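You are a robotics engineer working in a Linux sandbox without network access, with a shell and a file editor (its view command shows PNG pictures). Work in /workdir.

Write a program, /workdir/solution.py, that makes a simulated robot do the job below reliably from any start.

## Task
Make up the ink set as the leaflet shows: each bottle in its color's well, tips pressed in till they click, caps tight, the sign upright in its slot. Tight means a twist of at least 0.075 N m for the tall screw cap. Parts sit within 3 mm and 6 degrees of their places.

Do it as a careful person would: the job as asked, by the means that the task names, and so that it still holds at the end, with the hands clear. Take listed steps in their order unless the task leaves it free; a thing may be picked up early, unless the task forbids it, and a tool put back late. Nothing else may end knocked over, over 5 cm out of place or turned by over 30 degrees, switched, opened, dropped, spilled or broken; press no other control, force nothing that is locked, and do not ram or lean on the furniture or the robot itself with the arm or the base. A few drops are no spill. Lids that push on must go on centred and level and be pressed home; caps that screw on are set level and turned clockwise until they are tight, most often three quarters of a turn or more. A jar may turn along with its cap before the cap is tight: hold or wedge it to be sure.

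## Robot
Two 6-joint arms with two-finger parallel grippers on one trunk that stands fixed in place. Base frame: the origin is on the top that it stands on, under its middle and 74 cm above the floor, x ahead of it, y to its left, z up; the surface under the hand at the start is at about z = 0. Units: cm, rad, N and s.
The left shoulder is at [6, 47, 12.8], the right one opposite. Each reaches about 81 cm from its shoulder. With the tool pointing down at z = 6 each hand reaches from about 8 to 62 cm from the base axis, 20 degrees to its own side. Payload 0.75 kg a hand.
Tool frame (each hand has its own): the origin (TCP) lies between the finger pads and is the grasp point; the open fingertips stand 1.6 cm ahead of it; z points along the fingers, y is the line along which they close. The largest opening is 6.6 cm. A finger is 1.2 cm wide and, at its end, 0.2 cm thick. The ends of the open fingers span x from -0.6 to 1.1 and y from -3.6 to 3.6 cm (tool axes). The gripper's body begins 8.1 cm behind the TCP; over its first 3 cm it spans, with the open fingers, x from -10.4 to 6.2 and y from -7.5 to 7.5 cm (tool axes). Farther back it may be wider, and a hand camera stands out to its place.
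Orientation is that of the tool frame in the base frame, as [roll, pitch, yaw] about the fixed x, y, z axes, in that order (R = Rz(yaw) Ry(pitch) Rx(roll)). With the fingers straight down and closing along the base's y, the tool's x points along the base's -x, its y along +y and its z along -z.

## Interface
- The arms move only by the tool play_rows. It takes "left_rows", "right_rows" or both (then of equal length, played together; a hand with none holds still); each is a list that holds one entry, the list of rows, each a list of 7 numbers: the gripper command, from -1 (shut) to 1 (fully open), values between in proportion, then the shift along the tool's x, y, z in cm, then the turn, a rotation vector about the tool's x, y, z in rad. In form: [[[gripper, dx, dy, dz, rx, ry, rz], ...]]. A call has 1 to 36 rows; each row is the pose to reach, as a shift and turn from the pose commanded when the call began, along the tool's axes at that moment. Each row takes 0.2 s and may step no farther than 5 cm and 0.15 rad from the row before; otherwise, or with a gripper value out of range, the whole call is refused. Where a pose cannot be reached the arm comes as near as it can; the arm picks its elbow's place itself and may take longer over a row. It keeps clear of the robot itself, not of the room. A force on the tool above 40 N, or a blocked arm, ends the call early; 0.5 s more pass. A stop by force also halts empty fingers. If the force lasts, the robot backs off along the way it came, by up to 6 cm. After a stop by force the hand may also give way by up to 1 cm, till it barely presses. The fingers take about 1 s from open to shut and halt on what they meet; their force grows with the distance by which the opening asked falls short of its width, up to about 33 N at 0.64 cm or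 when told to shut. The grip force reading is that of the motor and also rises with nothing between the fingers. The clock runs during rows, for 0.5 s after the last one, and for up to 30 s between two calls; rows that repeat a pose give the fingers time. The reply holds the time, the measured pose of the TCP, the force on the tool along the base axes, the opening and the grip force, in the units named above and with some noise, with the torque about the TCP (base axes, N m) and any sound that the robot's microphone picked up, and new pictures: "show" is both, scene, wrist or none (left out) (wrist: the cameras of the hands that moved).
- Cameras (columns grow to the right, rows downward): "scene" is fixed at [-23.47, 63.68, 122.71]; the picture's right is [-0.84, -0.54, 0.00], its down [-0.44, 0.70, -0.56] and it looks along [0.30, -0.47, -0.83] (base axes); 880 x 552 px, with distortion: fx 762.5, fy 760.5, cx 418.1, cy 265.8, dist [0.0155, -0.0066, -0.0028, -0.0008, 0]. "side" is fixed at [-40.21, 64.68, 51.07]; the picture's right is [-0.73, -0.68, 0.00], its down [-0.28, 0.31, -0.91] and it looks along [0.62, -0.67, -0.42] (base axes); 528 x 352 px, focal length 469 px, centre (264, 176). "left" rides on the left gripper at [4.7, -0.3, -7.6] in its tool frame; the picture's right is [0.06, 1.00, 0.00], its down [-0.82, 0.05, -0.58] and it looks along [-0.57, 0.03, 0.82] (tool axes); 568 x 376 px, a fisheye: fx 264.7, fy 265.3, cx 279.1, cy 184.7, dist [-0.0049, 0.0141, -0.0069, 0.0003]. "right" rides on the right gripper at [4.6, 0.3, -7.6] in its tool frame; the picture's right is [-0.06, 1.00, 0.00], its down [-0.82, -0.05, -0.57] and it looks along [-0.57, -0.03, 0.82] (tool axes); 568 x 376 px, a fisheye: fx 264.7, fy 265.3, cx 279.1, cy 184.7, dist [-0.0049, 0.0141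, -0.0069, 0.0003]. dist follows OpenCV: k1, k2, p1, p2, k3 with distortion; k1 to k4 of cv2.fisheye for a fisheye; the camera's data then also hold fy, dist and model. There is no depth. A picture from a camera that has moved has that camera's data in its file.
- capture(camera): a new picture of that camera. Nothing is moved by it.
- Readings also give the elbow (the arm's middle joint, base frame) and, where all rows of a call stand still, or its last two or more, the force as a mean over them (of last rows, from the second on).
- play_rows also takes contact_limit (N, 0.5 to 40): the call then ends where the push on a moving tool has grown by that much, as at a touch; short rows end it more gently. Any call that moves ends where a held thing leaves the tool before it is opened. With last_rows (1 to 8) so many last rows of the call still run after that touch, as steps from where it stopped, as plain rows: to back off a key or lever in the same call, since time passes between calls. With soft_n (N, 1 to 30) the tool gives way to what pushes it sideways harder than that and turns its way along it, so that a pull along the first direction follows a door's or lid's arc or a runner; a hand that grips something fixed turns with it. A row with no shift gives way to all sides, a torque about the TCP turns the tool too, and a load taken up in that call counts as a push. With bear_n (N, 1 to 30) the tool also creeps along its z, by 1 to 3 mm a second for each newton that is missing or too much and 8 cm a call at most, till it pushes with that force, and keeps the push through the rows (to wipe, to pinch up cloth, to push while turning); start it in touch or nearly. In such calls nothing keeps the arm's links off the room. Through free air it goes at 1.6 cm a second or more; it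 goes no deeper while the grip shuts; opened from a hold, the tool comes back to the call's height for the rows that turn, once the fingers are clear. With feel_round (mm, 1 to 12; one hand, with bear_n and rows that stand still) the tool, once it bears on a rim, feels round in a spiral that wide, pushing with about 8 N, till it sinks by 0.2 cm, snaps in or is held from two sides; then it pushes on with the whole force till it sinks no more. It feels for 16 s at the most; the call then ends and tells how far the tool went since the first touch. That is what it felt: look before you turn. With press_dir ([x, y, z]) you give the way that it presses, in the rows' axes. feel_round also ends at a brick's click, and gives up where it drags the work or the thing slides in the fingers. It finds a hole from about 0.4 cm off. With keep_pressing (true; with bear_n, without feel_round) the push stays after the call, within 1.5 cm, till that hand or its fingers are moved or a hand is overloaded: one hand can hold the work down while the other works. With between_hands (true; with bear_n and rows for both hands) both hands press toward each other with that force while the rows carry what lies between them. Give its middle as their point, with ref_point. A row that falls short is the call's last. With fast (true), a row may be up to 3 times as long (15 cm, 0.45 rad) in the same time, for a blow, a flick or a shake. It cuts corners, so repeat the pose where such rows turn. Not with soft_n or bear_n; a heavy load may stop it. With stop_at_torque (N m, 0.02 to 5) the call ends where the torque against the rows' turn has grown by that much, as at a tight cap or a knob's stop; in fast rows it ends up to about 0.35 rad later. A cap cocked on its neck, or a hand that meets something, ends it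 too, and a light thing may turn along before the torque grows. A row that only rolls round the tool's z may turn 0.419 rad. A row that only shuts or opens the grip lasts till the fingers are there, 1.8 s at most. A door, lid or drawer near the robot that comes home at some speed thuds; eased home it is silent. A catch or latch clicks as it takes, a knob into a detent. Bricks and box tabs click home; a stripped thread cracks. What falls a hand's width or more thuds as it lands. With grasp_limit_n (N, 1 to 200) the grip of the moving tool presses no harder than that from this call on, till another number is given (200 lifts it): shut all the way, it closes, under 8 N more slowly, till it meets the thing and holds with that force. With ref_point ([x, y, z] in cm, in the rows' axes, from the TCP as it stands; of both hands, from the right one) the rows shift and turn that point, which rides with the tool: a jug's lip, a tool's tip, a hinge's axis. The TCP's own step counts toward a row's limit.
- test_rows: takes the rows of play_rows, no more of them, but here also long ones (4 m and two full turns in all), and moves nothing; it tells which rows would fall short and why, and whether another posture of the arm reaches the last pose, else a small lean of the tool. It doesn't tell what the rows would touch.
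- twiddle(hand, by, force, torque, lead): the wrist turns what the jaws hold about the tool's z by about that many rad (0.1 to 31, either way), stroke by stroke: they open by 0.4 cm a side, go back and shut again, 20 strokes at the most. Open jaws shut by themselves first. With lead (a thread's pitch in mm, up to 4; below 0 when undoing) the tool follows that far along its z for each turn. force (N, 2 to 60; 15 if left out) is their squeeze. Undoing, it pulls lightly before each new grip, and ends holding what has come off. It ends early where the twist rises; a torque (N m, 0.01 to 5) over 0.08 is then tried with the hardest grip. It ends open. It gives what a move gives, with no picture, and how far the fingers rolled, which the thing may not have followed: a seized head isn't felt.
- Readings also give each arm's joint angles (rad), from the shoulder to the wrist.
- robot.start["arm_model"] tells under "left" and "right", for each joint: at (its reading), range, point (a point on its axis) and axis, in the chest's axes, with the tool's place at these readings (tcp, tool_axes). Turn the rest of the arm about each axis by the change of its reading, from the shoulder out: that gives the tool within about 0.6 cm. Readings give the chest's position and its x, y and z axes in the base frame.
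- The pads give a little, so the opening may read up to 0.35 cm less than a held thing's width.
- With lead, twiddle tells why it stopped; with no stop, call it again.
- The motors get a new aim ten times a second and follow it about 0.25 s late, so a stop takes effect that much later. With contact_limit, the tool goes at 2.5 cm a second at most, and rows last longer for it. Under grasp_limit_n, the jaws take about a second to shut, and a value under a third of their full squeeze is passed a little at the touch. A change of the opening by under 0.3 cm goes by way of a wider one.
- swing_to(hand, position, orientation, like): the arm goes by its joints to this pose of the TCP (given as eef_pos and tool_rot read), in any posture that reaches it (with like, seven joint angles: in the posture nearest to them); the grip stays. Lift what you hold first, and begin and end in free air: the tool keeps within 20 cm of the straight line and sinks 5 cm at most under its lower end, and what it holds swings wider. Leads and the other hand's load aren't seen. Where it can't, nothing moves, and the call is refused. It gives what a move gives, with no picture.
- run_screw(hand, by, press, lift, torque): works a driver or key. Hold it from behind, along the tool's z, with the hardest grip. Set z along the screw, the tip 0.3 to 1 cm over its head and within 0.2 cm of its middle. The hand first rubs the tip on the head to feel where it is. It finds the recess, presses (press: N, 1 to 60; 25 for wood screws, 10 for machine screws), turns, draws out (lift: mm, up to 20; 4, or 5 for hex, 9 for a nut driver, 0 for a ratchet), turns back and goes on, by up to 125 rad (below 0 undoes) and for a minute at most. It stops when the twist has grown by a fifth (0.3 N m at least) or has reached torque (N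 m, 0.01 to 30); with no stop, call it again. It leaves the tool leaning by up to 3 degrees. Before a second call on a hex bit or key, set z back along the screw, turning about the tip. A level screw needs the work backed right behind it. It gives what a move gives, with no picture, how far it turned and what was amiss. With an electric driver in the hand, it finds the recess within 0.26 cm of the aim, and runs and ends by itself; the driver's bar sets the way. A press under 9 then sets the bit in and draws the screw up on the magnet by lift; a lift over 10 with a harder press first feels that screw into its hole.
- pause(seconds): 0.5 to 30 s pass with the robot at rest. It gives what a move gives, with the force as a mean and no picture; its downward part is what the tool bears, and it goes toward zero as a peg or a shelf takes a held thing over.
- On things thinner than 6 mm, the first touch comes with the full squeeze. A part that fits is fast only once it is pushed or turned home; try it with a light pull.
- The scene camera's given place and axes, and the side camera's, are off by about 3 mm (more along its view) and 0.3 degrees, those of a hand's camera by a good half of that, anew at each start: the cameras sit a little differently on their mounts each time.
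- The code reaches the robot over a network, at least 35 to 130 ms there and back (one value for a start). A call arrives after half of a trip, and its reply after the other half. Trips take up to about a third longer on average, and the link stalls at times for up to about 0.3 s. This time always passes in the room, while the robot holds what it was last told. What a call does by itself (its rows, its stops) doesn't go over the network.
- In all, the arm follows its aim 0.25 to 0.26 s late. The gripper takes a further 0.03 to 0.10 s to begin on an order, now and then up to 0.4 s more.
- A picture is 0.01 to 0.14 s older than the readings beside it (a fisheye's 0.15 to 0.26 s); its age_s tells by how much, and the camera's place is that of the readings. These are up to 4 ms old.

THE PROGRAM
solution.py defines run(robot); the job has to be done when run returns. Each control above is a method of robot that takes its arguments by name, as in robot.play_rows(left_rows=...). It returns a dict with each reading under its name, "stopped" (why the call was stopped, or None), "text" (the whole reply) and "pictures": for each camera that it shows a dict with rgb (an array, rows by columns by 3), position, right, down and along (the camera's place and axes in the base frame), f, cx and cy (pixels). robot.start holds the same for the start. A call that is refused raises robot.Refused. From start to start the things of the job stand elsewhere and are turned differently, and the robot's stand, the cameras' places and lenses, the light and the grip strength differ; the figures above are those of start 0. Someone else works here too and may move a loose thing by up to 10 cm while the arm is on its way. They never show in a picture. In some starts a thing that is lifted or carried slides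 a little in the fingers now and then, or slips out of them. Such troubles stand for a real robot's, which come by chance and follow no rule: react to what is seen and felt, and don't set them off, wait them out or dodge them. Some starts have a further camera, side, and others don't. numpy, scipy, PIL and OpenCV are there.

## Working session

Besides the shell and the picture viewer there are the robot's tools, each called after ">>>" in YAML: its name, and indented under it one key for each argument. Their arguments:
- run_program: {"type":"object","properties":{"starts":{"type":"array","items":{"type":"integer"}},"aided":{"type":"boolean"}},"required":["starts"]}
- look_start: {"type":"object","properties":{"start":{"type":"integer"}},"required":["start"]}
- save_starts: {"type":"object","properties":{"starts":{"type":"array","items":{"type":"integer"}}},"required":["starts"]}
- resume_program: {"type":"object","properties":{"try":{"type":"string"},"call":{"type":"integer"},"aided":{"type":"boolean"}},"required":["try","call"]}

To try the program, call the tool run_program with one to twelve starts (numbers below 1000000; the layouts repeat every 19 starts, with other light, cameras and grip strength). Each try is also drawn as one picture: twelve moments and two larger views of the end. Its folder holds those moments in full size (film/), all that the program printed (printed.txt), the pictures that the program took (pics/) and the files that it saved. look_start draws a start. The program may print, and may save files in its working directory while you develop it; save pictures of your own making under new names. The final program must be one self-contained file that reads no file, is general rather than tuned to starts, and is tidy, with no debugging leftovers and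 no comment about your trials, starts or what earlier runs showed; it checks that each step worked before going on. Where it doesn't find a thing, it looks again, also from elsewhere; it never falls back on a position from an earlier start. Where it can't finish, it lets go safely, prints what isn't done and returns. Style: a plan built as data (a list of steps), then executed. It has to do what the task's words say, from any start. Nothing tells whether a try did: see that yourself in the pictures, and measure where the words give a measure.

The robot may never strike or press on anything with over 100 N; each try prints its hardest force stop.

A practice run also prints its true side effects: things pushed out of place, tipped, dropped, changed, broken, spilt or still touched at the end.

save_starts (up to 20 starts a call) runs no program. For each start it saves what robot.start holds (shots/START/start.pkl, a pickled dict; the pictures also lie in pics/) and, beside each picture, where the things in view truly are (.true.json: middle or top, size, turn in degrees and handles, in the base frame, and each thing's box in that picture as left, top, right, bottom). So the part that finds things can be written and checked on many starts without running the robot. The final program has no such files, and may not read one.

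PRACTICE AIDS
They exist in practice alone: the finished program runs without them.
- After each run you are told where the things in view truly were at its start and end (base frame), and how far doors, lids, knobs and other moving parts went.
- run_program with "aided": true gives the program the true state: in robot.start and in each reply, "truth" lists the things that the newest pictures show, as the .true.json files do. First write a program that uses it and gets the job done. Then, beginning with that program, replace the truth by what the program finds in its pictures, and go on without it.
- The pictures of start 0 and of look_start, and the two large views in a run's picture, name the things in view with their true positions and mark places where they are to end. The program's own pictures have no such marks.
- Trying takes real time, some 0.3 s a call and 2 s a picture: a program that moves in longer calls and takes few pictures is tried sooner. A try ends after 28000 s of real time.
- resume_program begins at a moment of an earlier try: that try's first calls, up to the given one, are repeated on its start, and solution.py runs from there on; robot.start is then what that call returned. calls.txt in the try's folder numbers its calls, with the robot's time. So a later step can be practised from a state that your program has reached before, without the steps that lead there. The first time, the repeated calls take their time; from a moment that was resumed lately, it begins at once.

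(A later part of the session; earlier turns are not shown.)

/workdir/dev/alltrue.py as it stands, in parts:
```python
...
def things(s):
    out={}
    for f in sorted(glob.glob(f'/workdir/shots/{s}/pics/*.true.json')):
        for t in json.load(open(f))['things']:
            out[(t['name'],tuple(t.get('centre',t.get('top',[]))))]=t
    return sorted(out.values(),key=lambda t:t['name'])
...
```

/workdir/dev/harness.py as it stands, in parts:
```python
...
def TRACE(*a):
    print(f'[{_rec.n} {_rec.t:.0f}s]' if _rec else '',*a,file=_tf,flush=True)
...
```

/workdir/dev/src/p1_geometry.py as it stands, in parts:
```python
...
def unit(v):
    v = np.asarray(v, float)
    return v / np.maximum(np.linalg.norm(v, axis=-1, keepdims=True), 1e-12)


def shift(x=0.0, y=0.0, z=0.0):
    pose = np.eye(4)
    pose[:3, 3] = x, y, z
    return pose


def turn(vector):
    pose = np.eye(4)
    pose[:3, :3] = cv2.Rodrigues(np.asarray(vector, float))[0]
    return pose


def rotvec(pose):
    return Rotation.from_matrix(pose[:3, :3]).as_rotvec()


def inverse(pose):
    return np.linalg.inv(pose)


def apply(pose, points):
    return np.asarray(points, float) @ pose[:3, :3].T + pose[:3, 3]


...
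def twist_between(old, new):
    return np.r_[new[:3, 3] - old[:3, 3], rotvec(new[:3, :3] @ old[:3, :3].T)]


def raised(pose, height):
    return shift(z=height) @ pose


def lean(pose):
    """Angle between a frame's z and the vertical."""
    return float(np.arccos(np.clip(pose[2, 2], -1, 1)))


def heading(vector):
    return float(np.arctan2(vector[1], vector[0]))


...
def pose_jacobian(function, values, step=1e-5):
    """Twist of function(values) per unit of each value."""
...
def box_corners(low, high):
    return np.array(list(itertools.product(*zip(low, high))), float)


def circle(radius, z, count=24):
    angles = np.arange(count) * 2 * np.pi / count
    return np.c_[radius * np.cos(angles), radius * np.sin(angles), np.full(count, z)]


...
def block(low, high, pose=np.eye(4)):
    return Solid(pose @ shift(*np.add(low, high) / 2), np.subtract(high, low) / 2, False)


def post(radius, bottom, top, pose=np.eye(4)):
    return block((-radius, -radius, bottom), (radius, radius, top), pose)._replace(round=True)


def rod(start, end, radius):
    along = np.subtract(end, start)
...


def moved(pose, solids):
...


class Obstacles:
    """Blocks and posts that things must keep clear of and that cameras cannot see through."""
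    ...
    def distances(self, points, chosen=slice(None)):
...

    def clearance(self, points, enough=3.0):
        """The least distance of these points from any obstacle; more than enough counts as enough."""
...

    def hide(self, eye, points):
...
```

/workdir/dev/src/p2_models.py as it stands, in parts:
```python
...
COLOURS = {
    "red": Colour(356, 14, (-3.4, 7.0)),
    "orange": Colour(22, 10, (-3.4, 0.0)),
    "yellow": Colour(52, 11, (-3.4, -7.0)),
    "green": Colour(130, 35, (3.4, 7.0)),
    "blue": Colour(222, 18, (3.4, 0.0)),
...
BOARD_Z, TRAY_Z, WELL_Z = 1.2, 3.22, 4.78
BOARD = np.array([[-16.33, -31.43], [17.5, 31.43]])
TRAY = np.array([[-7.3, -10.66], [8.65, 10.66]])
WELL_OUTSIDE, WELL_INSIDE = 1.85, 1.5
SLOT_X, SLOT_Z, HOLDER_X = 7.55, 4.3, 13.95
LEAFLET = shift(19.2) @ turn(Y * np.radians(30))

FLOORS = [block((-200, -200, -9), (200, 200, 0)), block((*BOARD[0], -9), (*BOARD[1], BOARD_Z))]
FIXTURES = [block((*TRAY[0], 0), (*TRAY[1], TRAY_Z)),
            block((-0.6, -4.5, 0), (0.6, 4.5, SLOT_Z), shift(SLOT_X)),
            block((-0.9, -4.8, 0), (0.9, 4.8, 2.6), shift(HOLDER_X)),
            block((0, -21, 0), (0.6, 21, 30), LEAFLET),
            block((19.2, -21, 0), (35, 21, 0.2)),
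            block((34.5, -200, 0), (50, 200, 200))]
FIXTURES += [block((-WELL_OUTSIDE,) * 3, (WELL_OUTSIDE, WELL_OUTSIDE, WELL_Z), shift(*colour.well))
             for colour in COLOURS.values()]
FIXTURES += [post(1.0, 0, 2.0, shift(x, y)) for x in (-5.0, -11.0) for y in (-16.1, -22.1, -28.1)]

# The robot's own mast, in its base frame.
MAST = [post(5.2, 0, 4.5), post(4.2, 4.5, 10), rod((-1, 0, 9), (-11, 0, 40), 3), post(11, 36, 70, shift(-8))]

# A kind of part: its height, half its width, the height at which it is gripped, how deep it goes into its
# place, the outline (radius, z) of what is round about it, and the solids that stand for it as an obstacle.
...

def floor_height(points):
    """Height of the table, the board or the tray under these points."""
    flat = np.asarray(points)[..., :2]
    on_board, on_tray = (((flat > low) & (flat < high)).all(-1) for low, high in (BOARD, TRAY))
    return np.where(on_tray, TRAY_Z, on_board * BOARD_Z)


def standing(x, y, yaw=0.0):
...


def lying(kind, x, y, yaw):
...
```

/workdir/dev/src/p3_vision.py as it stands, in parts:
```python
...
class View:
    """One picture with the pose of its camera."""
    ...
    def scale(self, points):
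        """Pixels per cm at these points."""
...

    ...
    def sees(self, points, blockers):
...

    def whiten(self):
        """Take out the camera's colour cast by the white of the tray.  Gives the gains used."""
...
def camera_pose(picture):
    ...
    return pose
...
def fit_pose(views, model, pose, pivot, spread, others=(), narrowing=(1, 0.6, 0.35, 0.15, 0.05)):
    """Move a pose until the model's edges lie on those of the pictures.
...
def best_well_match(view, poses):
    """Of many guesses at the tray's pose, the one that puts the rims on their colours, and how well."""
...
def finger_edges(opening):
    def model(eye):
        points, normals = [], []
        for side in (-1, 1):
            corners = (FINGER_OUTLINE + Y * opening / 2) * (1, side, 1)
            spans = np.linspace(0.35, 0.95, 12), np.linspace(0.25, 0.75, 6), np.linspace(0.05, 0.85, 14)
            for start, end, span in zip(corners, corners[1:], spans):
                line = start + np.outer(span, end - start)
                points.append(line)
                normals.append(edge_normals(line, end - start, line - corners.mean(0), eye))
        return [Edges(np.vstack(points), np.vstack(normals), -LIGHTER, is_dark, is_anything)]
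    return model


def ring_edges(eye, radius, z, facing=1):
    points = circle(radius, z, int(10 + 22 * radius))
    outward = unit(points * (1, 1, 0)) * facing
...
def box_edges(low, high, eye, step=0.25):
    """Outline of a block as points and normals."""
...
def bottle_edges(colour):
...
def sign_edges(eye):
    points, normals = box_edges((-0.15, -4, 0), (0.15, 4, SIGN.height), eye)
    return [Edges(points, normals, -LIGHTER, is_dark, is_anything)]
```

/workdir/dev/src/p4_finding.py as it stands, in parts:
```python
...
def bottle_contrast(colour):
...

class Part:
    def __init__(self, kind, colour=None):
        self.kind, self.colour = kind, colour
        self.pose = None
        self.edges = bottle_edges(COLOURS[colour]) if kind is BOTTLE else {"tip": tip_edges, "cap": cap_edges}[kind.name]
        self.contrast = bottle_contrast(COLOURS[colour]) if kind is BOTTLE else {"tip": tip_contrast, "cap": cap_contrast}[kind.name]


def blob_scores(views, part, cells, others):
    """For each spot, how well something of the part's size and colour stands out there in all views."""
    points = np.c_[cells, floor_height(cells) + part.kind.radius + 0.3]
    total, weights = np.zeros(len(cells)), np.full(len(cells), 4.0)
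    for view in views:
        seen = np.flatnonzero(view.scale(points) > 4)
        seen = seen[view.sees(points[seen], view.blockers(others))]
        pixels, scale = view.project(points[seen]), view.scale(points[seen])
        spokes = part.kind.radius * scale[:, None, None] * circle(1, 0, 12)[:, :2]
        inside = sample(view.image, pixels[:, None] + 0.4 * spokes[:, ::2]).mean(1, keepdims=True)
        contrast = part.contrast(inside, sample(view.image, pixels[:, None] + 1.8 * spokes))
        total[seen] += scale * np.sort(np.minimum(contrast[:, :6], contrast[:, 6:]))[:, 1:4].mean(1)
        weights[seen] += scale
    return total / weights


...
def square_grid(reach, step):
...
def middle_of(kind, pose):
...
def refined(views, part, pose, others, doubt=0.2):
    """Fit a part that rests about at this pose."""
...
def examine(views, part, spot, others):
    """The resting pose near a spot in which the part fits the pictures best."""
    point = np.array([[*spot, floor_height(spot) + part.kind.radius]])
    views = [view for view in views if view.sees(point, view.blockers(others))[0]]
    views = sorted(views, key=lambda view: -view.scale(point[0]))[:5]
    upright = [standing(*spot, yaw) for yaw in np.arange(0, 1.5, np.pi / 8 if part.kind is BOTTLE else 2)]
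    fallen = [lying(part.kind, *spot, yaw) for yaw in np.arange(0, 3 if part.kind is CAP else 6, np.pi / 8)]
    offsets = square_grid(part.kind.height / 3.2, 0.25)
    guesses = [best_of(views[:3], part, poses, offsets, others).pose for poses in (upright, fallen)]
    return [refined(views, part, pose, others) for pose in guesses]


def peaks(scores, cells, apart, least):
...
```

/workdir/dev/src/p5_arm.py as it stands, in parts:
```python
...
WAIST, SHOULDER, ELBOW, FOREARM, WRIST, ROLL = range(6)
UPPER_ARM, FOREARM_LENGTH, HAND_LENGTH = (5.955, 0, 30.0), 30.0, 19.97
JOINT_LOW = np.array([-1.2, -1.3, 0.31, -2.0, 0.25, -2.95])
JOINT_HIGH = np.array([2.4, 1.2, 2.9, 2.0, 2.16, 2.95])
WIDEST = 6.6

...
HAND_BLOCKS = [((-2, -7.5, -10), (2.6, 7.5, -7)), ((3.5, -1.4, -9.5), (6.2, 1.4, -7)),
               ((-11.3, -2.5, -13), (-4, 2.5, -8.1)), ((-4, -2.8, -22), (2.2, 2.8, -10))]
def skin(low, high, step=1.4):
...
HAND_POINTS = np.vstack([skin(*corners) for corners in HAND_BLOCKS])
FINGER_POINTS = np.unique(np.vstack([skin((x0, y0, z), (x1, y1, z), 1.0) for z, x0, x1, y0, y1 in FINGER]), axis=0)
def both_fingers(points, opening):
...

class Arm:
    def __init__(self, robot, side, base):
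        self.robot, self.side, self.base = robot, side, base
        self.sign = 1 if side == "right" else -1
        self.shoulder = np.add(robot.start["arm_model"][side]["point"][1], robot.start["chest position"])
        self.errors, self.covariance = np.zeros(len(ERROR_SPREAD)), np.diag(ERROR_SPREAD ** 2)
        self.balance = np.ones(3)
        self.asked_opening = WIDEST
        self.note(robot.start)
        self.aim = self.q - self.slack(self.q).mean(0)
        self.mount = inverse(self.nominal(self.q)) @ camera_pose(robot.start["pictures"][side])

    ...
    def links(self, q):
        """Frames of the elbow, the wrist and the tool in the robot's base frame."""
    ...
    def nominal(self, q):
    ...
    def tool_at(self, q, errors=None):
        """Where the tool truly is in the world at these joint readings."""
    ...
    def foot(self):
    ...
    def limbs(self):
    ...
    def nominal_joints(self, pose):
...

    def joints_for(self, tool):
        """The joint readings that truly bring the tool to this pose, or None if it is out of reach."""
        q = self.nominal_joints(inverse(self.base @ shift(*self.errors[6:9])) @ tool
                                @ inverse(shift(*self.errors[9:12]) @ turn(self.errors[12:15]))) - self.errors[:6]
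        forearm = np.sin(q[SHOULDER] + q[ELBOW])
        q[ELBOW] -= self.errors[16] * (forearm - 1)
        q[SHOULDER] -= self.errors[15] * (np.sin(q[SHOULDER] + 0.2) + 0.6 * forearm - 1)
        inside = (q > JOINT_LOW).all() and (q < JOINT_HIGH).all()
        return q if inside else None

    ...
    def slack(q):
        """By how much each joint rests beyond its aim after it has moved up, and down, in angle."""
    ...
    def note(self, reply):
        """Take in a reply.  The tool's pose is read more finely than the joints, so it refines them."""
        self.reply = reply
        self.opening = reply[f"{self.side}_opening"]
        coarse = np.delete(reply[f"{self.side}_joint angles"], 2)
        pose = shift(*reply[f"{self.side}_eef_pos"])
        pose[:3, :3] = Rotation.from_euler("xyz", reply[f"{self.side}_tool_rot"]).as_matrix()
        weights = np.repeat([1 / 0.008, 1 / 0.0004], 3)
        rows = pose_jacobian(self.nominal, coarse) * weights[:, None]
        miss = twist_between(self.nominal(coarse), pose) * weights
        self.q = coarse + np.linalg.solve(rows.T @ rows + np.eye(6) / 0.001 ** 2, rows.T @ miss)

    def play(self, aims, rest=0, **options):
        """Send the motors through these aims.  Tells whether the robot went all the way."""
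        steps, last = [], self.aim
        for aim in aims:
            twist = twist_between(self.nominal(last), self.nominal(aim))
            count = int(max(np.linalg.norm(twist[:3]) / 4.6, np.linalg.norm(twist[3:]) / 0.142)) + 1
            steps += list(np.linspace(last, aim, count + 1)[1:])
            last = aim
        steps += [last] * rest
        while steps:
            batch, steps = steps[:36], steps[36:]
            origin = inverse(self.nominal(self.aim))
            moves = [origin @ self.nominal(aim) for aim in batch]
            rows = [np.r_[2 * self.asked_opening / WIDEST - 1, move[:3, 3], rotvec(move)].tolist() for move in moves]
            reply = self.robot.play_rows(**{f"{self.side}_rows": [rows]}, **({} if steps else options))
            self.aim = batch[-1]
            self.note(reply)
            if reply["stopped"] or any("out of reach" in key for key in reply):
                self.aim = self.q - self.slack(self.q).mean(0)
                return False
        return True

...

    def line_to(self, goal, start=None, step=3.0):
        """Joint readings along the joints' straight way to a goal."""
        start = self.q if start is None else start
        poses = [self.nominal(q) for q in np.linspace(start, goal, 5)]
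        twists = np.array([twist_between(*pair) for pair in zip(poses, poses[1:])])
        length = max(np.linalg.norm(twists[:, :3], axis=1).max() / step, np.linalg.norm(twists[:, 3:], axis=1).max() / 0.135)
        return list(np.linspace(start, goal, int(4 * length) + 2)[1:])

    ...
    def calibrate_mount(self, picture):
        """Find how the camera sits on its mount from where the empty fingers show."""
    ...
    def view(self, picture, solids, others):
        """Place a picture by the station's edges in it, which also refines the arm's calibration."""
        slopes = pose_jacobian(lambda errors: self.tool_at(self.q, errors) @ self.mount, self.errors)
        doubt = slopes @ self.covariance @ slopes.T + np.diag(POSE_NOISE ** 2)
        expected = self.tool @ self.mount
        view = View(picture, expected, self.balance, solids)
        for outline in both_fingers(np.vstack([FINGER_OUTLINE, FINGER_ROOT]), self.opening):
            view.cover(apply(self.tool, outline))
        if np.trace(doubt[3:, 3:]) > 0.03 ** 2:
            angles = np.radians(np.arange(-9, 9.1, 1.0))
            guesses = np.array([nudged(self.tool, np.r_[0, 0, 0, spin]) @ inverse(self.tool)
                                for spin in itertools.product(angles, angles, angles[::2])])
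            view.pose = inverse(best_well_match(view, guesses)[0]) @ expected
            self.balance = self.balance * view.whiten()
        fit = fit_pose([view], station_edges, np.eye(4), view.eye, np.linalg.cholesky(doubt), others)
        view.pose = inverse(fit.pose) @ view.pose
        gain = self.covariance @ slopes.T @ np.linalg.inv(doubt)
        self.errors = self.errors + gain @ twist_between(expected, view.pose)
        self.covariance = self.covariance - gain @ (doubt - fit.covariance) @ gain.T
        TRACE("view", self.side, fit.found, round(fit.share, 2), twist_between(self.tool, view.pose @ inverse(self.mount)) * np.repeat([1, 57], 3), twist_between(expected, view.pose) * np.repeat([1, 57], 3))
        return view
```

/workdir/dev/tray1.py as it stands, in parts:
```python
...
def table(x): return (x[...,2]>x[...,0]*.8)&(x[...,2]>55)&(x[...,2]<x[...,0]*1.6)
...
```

```bash
cd /workdir/dev; cp -r src src_old; python - <<'E'
def sub(f,a,b):
    s=open(f).read();assert a in s,(f,a);open(f,'w').write(s.replace(a,b))
s=open('src/p2_models.py').read()
a=s.index('# A kind of part');b=s.index('def floor_height')
s=s[:a]+'''# A kind of part: its height and half its width, the height at which it is gripped and by which point of
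# the pads, how far it sinks into its place, the turns about its axis that leave it the same, the outline
# (radius, z) of what is round about it, and the solids that stand for it as an obstacle.
Kind = namedtuple("Kind", "name height radius grip pad depth spins profile solids")
QUARTER_TURNS, ANY_TURN = np.arange(4) * np.pi / 2, np.arange(16) * np.pi / 8
BOTTLE = Kind("bottle", 6.2, 1.4, 3.1, (0.3, 0, 0.9), WELL_Z - TRAY_Z, QUARTER_TURNS,
              [(0, 4.9), (0.88, 4.9), (0.88, 6.2), (0, 6.2)],
              [block((-1.4, -1.4, 0), (1.4, 1.4, 4.5)), post(0.9, 4.5, 6.2)])
TIP = Kind("tip", 3.2, 0.75, 1.15, (0.35, 0, 1.35), 0.7, ANY_TURN,
           [(0, 0), (0.55, 0), (0.55, 0.7), (0.75, 0.7), (0.75, 1.6), (0.3, 2.0), (0.18, 3.2), (0, 3.2)],
           [post(0.75, 0, 2.0), post(0.4, 2.0, 3.2)])
CAP = Kind("cap", 4.2, 1.25, 2.3, (0.3, 0, 0.9), 3.2, ANY_TURN,
           [(0, 0), (1.25, 0), (1.25, 2.0), (1.2, 4.1), (1.1, 4.2), (0, 4.2)], [post(1.25, 0, 4.2)])
SIGN = Kind("sign", 12.5, 0.15, 10.7, (0.3, 0, 0.9), SLOT_Z - TRAY_Z, [0.0], [],
            [block((-4, -0.15, 0), (4, 0.15, 12.5))])

# Heights over a bottle's foot of a tip that is home, and of a cap that is loose and tight.
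TIP_HOME, CAP_LOOSE, CAP_TIGHT = 5.5, 5.5, 5.0
SIGN_IN_HOLDER = shift(HOLDER_X, 0, BOARD_Z) @ turn(Z * np.pi / 2)
SIGN_IN_SLOT = shift(SLOT_X, 0, TRAY_Z) @ turn(Z * np.pi / 2)


'''+s[b:]
open('src/p2_models.py','w').write(s)
sub('src/p3_vision.py','''    return model



def sign''','''    return model


def sign''')
sub('src/p3_vision.py','box_edges((-0.15, -4, 0), (0.15, 4, SIGN.height), eye)','box_edges((-4, -0.15, 0), (4, 0.15, SIGN.height), eye)')
sub('src/p1_geometry.py','''def lean(pose):''','''def pointing_down(facing, tilt):
    """A tool's turn: fingers down, then tilted to point toward the heading that it faces."""
    return turn(Z * facing) @ turn(Y * (np.pi - tilt))


def lean(pose):''')
s=open('src/p4_finding.py').read()
a=s.index('class Part');b=s.index('def blob_scores')
s=s[:a]+'''class Part:
    """One thing of the set: how it looks, and where it is while that is known."""

    def __init__(self, name, kind, edges, contrast, sure):
        self.name, self.kind, self.edges, self.contrast, self.sure = name, kind, edges, contrast, sure
        self.pose = None
        self.fitted = False

    @property
    def middle(self):
        return middle_of(self.kind, self.pose)


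'''+s[b:]
s=s.replace('''    return [refined(views, part, pose, others) for pose in guesses]''','''    return max((refined(views, part, pose, others) for pose in guesses), key=lambda sighting: sighting.score)''')
s=s.rstrip()+'''


def clear_of(solids, cells, margin):
    points = np.c_[cells, floor_height(cells) + 0.4]
    return cells[np.all([Obstacles([solid]).distances(points)[0] > margin for solid in solids], axis=0)]


def detect(views, parts, cells, others):
    """Give poses to as many of these like parts as the views show surely.  Lists the spots left in doubt."""
    missing, doubts, part = list(parts), [], parts[0]
    cells = clear_of(others, cells, 0.35)
    spots = itertools.islice(peaks(blob_scores(views, part, cells, others), cells, 2.5, 0.08), 2 * len(parts) + 2)
    sightings = [(examine(views, part, spot, others), blob) for spot, blob in spots]
    for (pose, score, weight), blob in sorted(sightings, key=lambda pair: -pair[0].score):
        middle = middle_of(part.kind, pose)
        if Obstacles(others).clearance(middle[None]) < 0.6 * part.kind.radius:
            continue
        TRACE("sighting", part.name, middle, "UL"[lean(pose) > 1], round(blob, 2), round(score, 2), round(weight), ERROR(part, pose))
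        if missing and score > part.sure and weight > 16:
            missing.pop().pose = pose
            others = others + moved(pose, part.kind.solids)
        elif score / part.sure + blob > 0.9:
            doubts.append((score / part.sure + blob, middle))
    return doubts if missing else []


'''
open('src/p4_finding.py','w').write(s)

s=open('src/p5_arm.py').read()
s=s.replace('''JOINT_LOW = np.array([-1.2, -1.3, 0.31, -2.0, 0.25, -2.95])
JOINT_HIGH = np.array([2.4, 1.2, 2.9, 2.0, 2.16, 2.95])
''','''JOINT_LOW = np.array([-1.2, -1.3, 0.31, -2.0, 0.25, -2.9])
JOINT_HIGH = np.array([2.4, 1.25, 2.9, 2.0, 2.18, 2.9])
STIFFNESS = np.array([43, 265, 227, 10.4, 37, 10.4])  # N m per rad
HOME = np.array([0.1, -0.45, 1.9, 0, 1.6, 0])
JOINT = np.eye(6)
''')
s=s.replace('''    def __init__(self, robot, side, base):
        self.robot, self.side, self.base = robot, side, base
''','''    def __init__(self, robot, side):
        self.robot, self.side, self.base = robot, side, np.eye(4)
        self.part = self.held = None  # what the fingers hold, and its pose in the tool frame
''')
a=s.index('    def joints_for');b=s.index('    # Moves')
s=s[:a]+'''    def joints_for(self, tool, margin=0.0):
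        """The joint readings that truly bring the tool to this pose, or None if it is out of reach."""
        q = self.nominal_joints(inverse(self.base @ shift(*self.errors[6:9])) @ tool
                                @ inverse(shift(*self.errors[9:12]) @ turn(self.errors[12:15]))) - self.errors[:6]
        forearm = np.sin(q[SHOULDER] + q[ELBOW])
        q[ELBOW] -= self.errors[16] * (forearm - 1)
        q[SHOULDER] -= self.errors[15] * (np.sin(q[SHOULDER] + 0.2) + 0.6 * forearm - 1)
        inside = (q > JOINT_LOW + margin).all() and (q < JOINT_HIGH - margin).all()
        return q if inside else None

    def reach(self, tool):
        q = self.joints_for(tool)
        if q is None:
            raise Trouble(f"the {self.side} hand does not reach there")
        return q

    def lifted(self, q, height):
        """Joint readings with the tool that much higher: straight up or, at full stretch, by the shoulder alone."""
        straight = self.joints_for(raised(self.tool_at(q), height))
        if straight is not None and min(straight[ELBOW], q[ELBOW]) > 0.5:
            return straight
        return q - JOINT[SHOULDER] * height / np.linalg.norm(self.nominal(q)[:2, 3] - self.shoulder[:2])

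'''+s[b:]
a=s.index('    def play');b=s.index('    def line_to')
s=s[:a]+'''    def play(self, aims, rest=0, show=None, **options):
        """Send the motors through these aims.  Tells whether the robot went all the way."""
        steps, last = [], self.aim
        for aim in aims:
            twist = twist_between(self.nominal(last), self.nominal(aim))
            most = 0.142 if np.any((aim - last)[:ROLL]) else 0.4
            count = int(max(np.linalg.norm(twist[:3]) / 4.6, np.linalg.norm(twist[3:]) / most)) + 1
            steps += list(np.linspace(last, aim, count + 1)[1:])
            last = aim
        steps += [last] * rest
        while steps:
            batch, steps = steps[:36], steps[36:]
            origin = inverse(self.nominal(self.aim))
            moves = [origin @ self.nominal(aim) for aim in batch]
            rows = [np.r_[2 * self.asked_opening / WIDEST - 1, move[:3, 3], rotvec(move)].tolist() for move in moves]
            if show and not steps:
                options["show"] = show
            reply = self.robot.play_rows(**{f"{self.side}_rows": [rows]}, **options)
            self.aim = batch[-1]
            self.note(reply)
            if reply["stopped"] or any("out of reach" in key for key in reply):
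                self.aim = self.easy_aim()
                return False
        return True

    def easy_aim(self):
        """The aim at which the joints stay where they are and push on nothing."""
        return self.q - self.slack(self.q).mean(0)

    def relax(self):
        self.play([self.easy_aim()])

    def aims_for(self, path):
        aims, last, aim = [], self.q, self.aim
        for q in path:
            rising, falling = self.slack(q)
            aim = np.where(q > last + 1e-6, q - rising, np.where(q < last - 1e-6, q - falling, aim))
            aims.append(aim)
            last = q
        return aims

    def follow(self, path, rest=1):
        """Move through these joint readings in free air, and learn from where the joints come to rest."""
        aims = self.aims_for(path)
        driven = aims[-1] != self.aim
        if not self.play(aims, rest):
            raise Trouble(f"the {self.side} arm was stopped on its way")
        miss = self.q - path[-1]
        TRACE("  follow", self.side, len(path), miss * 1000, twist_between(self.tool_at(path[-1]), self.tool)[:3] * 10)
        self.aim = self.aim + driven * (miss - 0.6 * np.clip(miss, -0.006, 0.006))

    def rise(self, height):
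        self.follow(self.line_to(self.lifted(self.q, height), step=1.5))

    def settle(self, goal, sideways=0.05, upright=0.12):
        """Bring the tool to a pose nearby.  The last of the way falls to the joints that move most finely."""
        for _ in range(6):
            miss = twist_between(self.tool, goal)
            TRACE("  settle", miss * np.repeat([10, 57], 3))
            level = abs(miss[2]) < upright
            if np.hypot(*miss[:2]) > 0.3 or np.linalg.norm(miss[3:]) > 0.03:
                self.follow(self.line_to(self.reach(goal), step=0.7))
            elif np.hypot(*miss[:2]) > sideways or not level:
                joints = JOINT[[FOREARM, WRIST] if level else [FOREARM, WRIST, SHOULDER]]
                slopes = pose_jacobian(self.tool_at, self.q)[:len(joints)] @ joints.T
                change = np.linalg.solve(slopes.T @ slopes + 9 * np.eye(len(joints)), slopes.T @ miss[:len(joints)])
                self.follow([self.q + (change * (np.abs(change) > 0.0008)) @ joints])
            else:
                break

    def sink(self, depth, step=0.35, lag=0.45):
        """Lower the tool until something bears it, by that depth and the lag at most."""
        start, depths = self.tool[2, 3], np.arange(step, depth + lag + step, step)
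        for asked, aim in zip(depths, self.aims_for([self.lifted(self.q, -down) for down in depths])):
            went = self.play([aim])
            TRACE("  sink", round(asked, 2), round(start - self.tool[2, 3], 2), self.tool[:2, 3], self.reply[self.side + "_wrist_force"], self.opening)
            if not went or asked - (start - self.tool[2, 3]) > lag:
                break

    def press(self, force):
        """Push down by that many newtons more."""
        levers = pose_jacobian(self.tool_at, self.q)[2] / 100
        return self.play([self.aim - force * levers / STIFFNESS], 1)

'''+s[b:]
s=s.replace('''        self.aim = self.q - self.slack(self.q).mean(0)
        self.mount''','''        self.aim = self.easy_aim()
        self.mount''')
s=s.replace('''        self.reply = reply
''','''        self.reply = reply
        self.clicks += "snap" in str(reply.get("heard"))
''').replace('''        self.asked_opening = WIDEST
''','''        self.asked_opening, self.clicks = WIDEST, 0
''')
s=s.replace('''class Arm:''','''class Trouble(Exception):
    """A step has not worked out."""


class Arm:''')
s=s.replace('''        TRACE("view", self.side, fit.found, round(fit.share, 2), twist_between(self.tool''','''        TRACE("  view", self.side, fit.found, round(fit.share, 2), twist_between(self.tool''')
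s=s.replace('''        poses = [self.nominal(q) for q in np.linspace(start, goal, 5)]''','''        poses = [self.nominal(q) for q in np.linspace(start, goal, 5)]''')
open('src/p5_arm.py','w').write(s)
E
cat > src/p6_planning.py <<'E'
# ---------------------------------------------------------------------------------------------
# Choosing grips
# ---------------------------------------------------------------------------------------------

TILT_STEP = np.radians(7.5)
TILTS = [TILT_STEP * count for count in sorted(range(-19, 20), key=abs)]

# A hold is a part's pose, spun so that the grip applies to it.  A move takes a part from one hold to another.
Hold = namedtuple("Hold", "cost pose")
Move = namedtuple("Move", "cost arm grip source target")


def grip_pose(kind, tilt):
    """The tool in a part's frame, with the fingers at this angle to its axis."""
    return shift(z=kind.grip) @ pointing_down(0, tilt) @ inverse(shift(*kind.pad))


def jaws_for(kind):
    return 2 * kind.radius + 1.5


def bracket_room(arm, q):
    """How far the bracket on the hand stays from the axis of the arm's own forearm."""
    elbow, wrist, tool = arm.links(q)
    return Obstacles([rod(elbow[:3, 3], wrist[:3, 3], 0)]).clearance(apply(tool, box_corners(*HAND_BLOCKS[2])), 9)


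class GripPlanner:
    def __init__(self, arms, kind, solids):
        self.arms, self.kind = arms, kind
        self.things, self.floors = Obstacles(solids), Obstacles(FLOORS)
        self.known = {}

    def strain(self, arm, tool):
        """How awkward this pose of the open hand is; infinite if it is out of reach or has no room."""
        q = arm.joints_for(tool, 0.06) if tool[2, 2] < -0.45 else None
        if q is None or q[ELBOW] < 0.45:
            return np.inf
        body = apply(tool, HAND_POINTS)
        fingers = apply(tool, np.vstack(both_fingers(FINGER_POINTS, jaws_for(self.kind))))
        if self.floors.clearance(fingers) < 0.03 or self.floors.clearance(body) < 0.5 or bracket_room(arm, q) < 5:
            return np.inf
        room = min(self.things.clearance(fingers, 1.5), self.things.clearance(body, 2.0) - 0.5)
        if room < 0.2:
            return np.inf
        return (0.4 / room + 2 * max(0, 0.9 - q[ELBOW]) + 2 * max(0, 0.7 - q[WRIST]) + max(0, q[ELBOW] - 2.4)
                + 0.1 * abs(q[FOREARM]) + 0.02 * q[ROLL] ** 2)

    def hold(self, arm, pose, tilt):
        key = arm.side, pose.tobytes(), tilt
        if key not in self.known:
            spun = [pose @ turn(Z * spin) for spin in self.kind.spins]
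            self.known[key] = cheapest(Hold(self.strain(arm, one @ grip_pose(self.kind, tilt)), one)
                                       for one in spun if abs(one[2, 1]) < 0.25)
        return self.known[key]

    def move(self, source, target, steepest):
        best = None
        for tilt, arm in itertools.product(TILTS, self.arms):
            cost = 1.2 * abs(tilt) + tilt ** 2 if target[2, 2] > 0.9 else 0.1 * abs(np.cos(tilt))
            if abs(tilt) <= steepest and not (best and best.cost < cost + 0.5):
                first = self.hold(arm, source, tilt)
                second = first and self.hold(arm, target, tilt)
                if second:
                    cost += first.cost + second.cost
                    best = cheapest([best, Move(cost, arm, grip_pose(self.kind, tilt), first.pose, second.pose)])
        return best

    def first_move(self, source, goal, spots):
        """The first move on the shortest way to a goal, which may set the part down on free spots meanwhile."""
        upright = [standing(*spot) for spot in spots]
        fallen = [lying(self.kind, *spot, yaw) for spot in spots for yaw in ANY_TURN[::2]]
        for stops in itertools.chain([()], zip(upright + fallen), itertools.product(fallen, upright)):
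            moves = []
            for start, end in zip((source, *stops), (*stops, goal)):
                moves.append(all(moves) and self.move(start, end, 0.7 if end is goal else np.pi))
            if all(moves):
                return moves[0], not stops
        raise Trouble(f"there is no room to grip the {self.kind.name}")


def cheapest(choices):
    return min((choice for choice in choices if choice and choice.cost < np.inf), key=lambda choice: choice.cost, default=None)


E
cat > src/p7_bench.py <<'E'
# ---------------------------------------------------------------------------------------------
# The bench: what stands where, getting about, looking and searching
# ---------------------------------------------------------------------------------------------

# Poses (place, facing, tilt) of the right hand, mirrored for the left: over the tray for calibrating,
# and in the robot's base frame for a first survey of the table.
CALIBRATION_POSES = [((-5, -8, 19), 1.0, 0), ((-5, -3, 17), -0.2, 0.1), ((-2, -10, 18), 2.2, 0.35)]
SURVEY_POSES = [((22, -28, 19), 2.9, 0), ((13, -27, 19), -0.2, 0), ((33, -30, 19), -0.1, 0), ((44, -38, 19), 1.4, 0)]


class Bench:
    def __init__(self, robot):
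        self.robot = robot
        self.arms = [Arm(robot, "left"), Arm(robot, "right")]
        self.base, self.fixed, self.views = np.eye(4), [], []
        self.bottles = {name: Part(f"{name} bottle", BOTTLE, bottle_edges(colour), bottle_contrast(colour), 0.3)
                        for name, colour in COLOURS.items()}
        self.tips = [Part("tip", TIP, tip_edges, tip_contrast, 0.35) for _ in COLOURS]
        self.caps = [Part("cap", CAP, cap_edges, cap_contrast, 0.6) for _ in COLOURS]
        self.sign = Part("sign", SIGN, sign_edges, cap_contrast, 0.4)
        self.parts = [*self.bottles.values(), *self.caps, *self.tips, self.sign]

    def solids(self, *left_out):
        parts = [part for part in self.parts if part.pose is not None and part not in left_out]
        return self.fixed + [solid for part in parts for solid in moved(part.pose, part.kind.solids)]

    def other(self, arm):
        return self.arms[arm is self.arms[0]]

    def table_cells(self, step):
        """Spots on the table that a hand can reach."""
        cells = square_grid(70, step)
        own = apply(inverse(self.base), cells)
        reach = np.min([np.linalg.norm(own[:, :2] - arm.shoulder[:2], axis=1) for arm in self.arms], axis=0)
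        return clear_of(self.fixed, cells[(own[:, 0] > -4) & (np.abs(own[:, 1]) < 56) & (reach < 66), :2], 0.35)

    def free_spots(self, part):
        """Level spots with room around them, on which a part can be set down."""
        cells = clear_of(self.solids(part), self.table_cells(2), 4.5)
        around = floor_height(cells[:, None] + circle(4.5, 0, 8)[:, :2])
        cells = cells[(np.ptp(around, axis=1) == 0) & (apply(inverse(self.base), np.c_[cells, around[:, 0]])[:, 0] > 12)]
        points = np.c_[cells, floor_height(cells) + 1]
        room = Obstacles(self.solids(part)).distances(points).min(0)
        reach = np.array([np.linalg.norm(points - apply(self.base, arm.shoulder), axis=1) for arm in self.arms])
        scores = np.minimum(room, 8) - 0.1 * np.linalg.norm(points - part.middle, axis=1) + 2 * (reach.max(0) < 56)
        scores -= 0.3 * np.maximum(np.abs(reach.min(0) - 40) - 8, 0)
        return [spot for spot, _ in itertools.islice(peaks(scores + 100, cells, 9, 0), 10)]

    # Getting about

    def travel(self, arm, goal):
        """Take a hand to these joint readings by the lowest way that is clear of everything."""
        other = self.other(arm)
        obstacles = Obstacles(FLOORS + self.solids(arm.part) + other.limbs() + other.hand())
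        clouds = [HAND_POINTS, np.vstack([points for opening in (arm.opening, max(arm.asked_opening, arm.opening * bool(arm.part)))
                                          for points in both_fingers(FINGER_POINTS, opening)])]
        if arm.part:
            clouds += [apply(arm.held @ solid.pose, skin(-solid.half, solid.half)) for solid in arm.part.kind.solids]

        def room(q):
            tool = arm.tool_at(q)
            return min(bracket_room(arm, q) - 3, *(obstacles.clearance(apply(tool, cloud)) for cloud in clouds))

        needed = min(room(arm.q), room(goal), 2.2) - 0.3
        for up, down in sorted(itertools.product((0, 3, 6, 10, 15), repeat=2), key=sum):
            corners = [arm.q] + [arm.lifted(q, height) for q, height in ((arm.q, up), (goal, down)) if height] + [goal]
            path = [q for start, end in zip(corners, corners[1:]) for q in arm.line_to(end, start)]
            if all(room(q) > needed for q in path):
                TRACE("travel", arm.side, up, down, round(needed, 1), goal)
                return arm.follow(path)
        raise Trouble(f"the {arm.side} hand has no clear way")

    def go_home(self, arm):
        if np.abs(arm.q - HOME).max() > 0.1:
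            self.travel(arm, HOME)

    def visit(self, arm, goal):
        self.go_home(self.other(arm))
        self.travel(arm, goal)

    # Looking

    def look(self, arm):
        arm.play([arm.aim], show="wrist")
        if arm.side not in arm.reply["pictures"]:
            raise Trouble(f"the {arm.side} camera gave no picture")
        if arm.part:
            arm.part.pose = arm.tool @ arm.held
        other = self.other(arm)
        return arm.view(arm.reply["pictures"][arm.side], arm.limbs() + other.limbs() + other.hand(), self.solids()[len(STATION):])

    def look_at(self, point, earlier, arms=None, distances=(10, 14, 18)):
        """Take a close picture of a point from a side that the earlier views have not shown."""
        sights = [unit(view.eye - point) for view in earlier if view.scale(point) > 11 and view.sees(point[None], None)[0]]
        solids = self.solids()
        blockers = Obstacles([solid for solid in solids if Obstacles([solid]).clearance(point[None]) > 0.2])
        for distance in distances:
            choices = []
            for arm in arms or self.arms:
                other = self.other(arm)
                obstacles = Obstacles(FLOORS + solids + (other.limbs() + other.hand() if arms else []))
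                hand = np.vstack([HAND_POINTS, *both_fingers(FINGER_POINTS, WIDEST)])
                for facing, tilt in itertools.product(ANY_TURN[::2], (0, 0.25, 0.5)):
                    tool = shift(*point) @ pointing_down(facing, tilt) @ shift(z=-distance - 2 * tilt)
                    q, eye = arm.joints_for(tool, 0.1), apply(tool, arm.mount[:3, 3])
                    if (q is not None and bracket_room(arm, q) > 5 and not blockers.hide(eye, point[None])[0]
                            and obstacles.clearance(apply(tool, hand)) > 2.2):
                        novelty = min([np.linalg.norm(unit(eye - point) - sight) for sight in sights] + [0.6])
                        choices.append((novelty + 0.2 * tilt - 0.04 * np.abs(q - arm.q).sum(), arm, q))
            if choices:
                _, arm, q = max(choices, key=lambda choice: choice[0])
                arm.asked_opening = WIDEST
                (self.travel if arms else self.visit)(arm, q)
                return [self.look(arm)]
        return []

    def fixed_views(self):
        """Pictures of the room's cameras, with the arms out of the way."""
        for arm in self.arms:
            self.go_home(arm)
        robot = [solid for arm in self.arms for solid in arm.limbs() + arm.hand()]
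        views = []
        for name in {"scene", "side"} & set(self.robot.start["pictures"]):
            picture = self.robot.capture(camera=name)["pictures"][name]
            view = View(picture, self.base @ camera_pose(picture), np.ones(3), robot)
            view.whiten()
            spread = np.diag([0.8, 0.8, 0.5, 0.006, 0.006, 0.01])
            fit = fit_pose([view], station_edges, np.eye(4), np.zeros(3), spread, self.solids()[len(STATION):])
            view.pose = inverse(fit.pose) @ view.pose
            views.append(view)
        return views

    def find_station(self):
        for arm in self.arms:
            arm.follow(arm.line_to(HOME))
        guesses = np.array([shift(32 + x, y) @ turn(Z * yaw) for x, y, _ in square_grid(16, 0.8)
                            for yaw in np.linspace(-0.3, 0.3, 7)])
        for name in sorted({"scene", "side"} & set(self.robot.start["pictures"])):
            picture = self.robot.capture(camera=name)["pictures"][name]
            view = View(picture, camera_pose(picture), np.ones(3))
            guess = best_well_match(view, guesses)[0]
            fit = fit_pose([view], station_edges, guess, guess[:3, 3], np.diag([0.8, 0.8, 0.3, 0.005, 0.005, 0.05]))
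            TRACE("station", fit.pose[:3, 3], heading(fit.pose[:, 0]), fit.share)
            if fit.share > 0.3:
                break
        else:
            raise Trouble("the tray is not to be seen")
        self.base = inverse(shift(*fit.pose[:2, 3]) @ turn(Z * heading(fit.pose[:, 0])))
        for arm in self.arms:
            arm.base = self.base
        self.fixed = STATION + FIXTURES + moved(self.base, MAST) + [solid for arm in self.arms for solid in arm.foot()]
        self.sign.pose = SIGN_IN_HOLDER

    def survey(self):
        """Calibrate both arms on the tray, and look the table over."""
        self.views = []
        for arm in self.arms:
            arm.calibrate_mount(self.robot.start["pictures"][arm.side])
            for frame, poses in ((np.eye(4), CALIBRATION_POSES), (self.base, SURVEY_POSES)):
                for (x, y, z), facing, tilt in poses:
                    q = arm.joints_for(frame @ shift(x, y * arm.sign, z) @ pointing_down(facing * arm.sign, tilt))
                    if q is not None:
                        self.visit(arm, q)
                        self.views.append(self.look(arm))
        self.views += self.fixed_views()
        self.search([part for part in self.parts if part.pose is None], self.views)

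    def search(self, parts, views, near=None):
        """Find these parts in the views, taking more until they show: at doubtful spots, then where little was seen."""
        cells, rough, visited = self.table_cells(0.4), self.table_cells(2), []
        for attempt in range(24):
            if near is not None:
                radius = 13 if attempt < 6 else 25 if attempt < 12 else 200
                cells, rough = (grid[np.linalg.norm(grid - near[:2], axis=1) < radius]
                                for grid in (self.table_cells(0.4), self.table_cells(2)))
            doubts = []
            for _, alike in itertools.groupby([part for part in parts if part.pose is None], lambda part: part.name):
                doubts += detect(views, list(alike), cells, self.solids())
            if all(part.pose is not None for part in parts):
                return
            doubts = [(worth, spot) for worth, spot in doubts if sum(np.linalg.norm(spot - old) < 3 for old in visited) < 2]
            if doubts:
                point = max(doubts, key=lambda doubt: doubt[0])[1]
            else:
                point = self.least_seen(clear_of(self.solids(), rough, 0.35), views, visited)
            TRACE("search", [part.name for part in parts if part.pose is None], point, len(doubts))
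            visited.append(point)
            views += self.look_at(point, views)

    def least_seen(self, cells, views, visited):
        points = np.c_[cells, floor_height(cells) + 1]
        cover = sum(view.sees(points, view.blockers(self.solids())) * (view.scale(points) / 12) ** 2 for view in views)
        cover = cover + sum(np.linalg.norm(points - old, axis=1) < 6 for old in visited)
        near = np.linalg.norm(cells[:, None] - cells, axis=-1) < 6
        return points[(near @ (np.exp(-cover) * np.ones(len(cells)))).argmax()]


E
python - <<'E'
def sub(f,a,b):
    s=open(f).read();assert a in s,(f,a);open(f,'w').write(s.replace(a,b))
s=open('/workdir/dev/src/p2_models.py').read()
a=s.index('FLOORS = ');b=s.index("# The robot's own mast")
s=s[:a]+'''FLOORS = [block((-200, -200, -9), (200, 200, 0)), block((*BOARD[0], -9), (*BOARD[1], BOARD_Z))]
STATION = [block((*TRAY[0], 0), (*TRAY[1], TRAY_Z))]
STATION += [block((-WELL_OUTSIDE,) * 3, (WELL_OUTSIDE, WELL_OUTSIDE, WELL_Z), shift(*colour.well))
            for colour in COLOURS.values()]
FIXTURES = [block((-0.6, -4.5, 0), (0.6, 4.5, SLOT_Z), shift(SLOT_X)),
            block((-0.9, -4.8, 0), (0.9, 4.8, 2.6), shift(HOLDER_X)),
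            block((0, -21, 0), (0.6, 21, 30), LEAFLET),
            block((19.2, -21, 0), (35, 21, 0.2)),
            block((34.5, -200, 0), (200, 200, 200))]
FIXTURES += [post(1.0, 0, 2.0, shift(x, y)) for x in (-5.0, -11.0) for y in (-16.1, -22.1, -28.1)]

'''+s[b:]
open('/workdir/dev/src/p2_models.py','w').write(s)
E
grep -n "34.5" /workdir/dev/*.py | head
```

```text
(no output)
```

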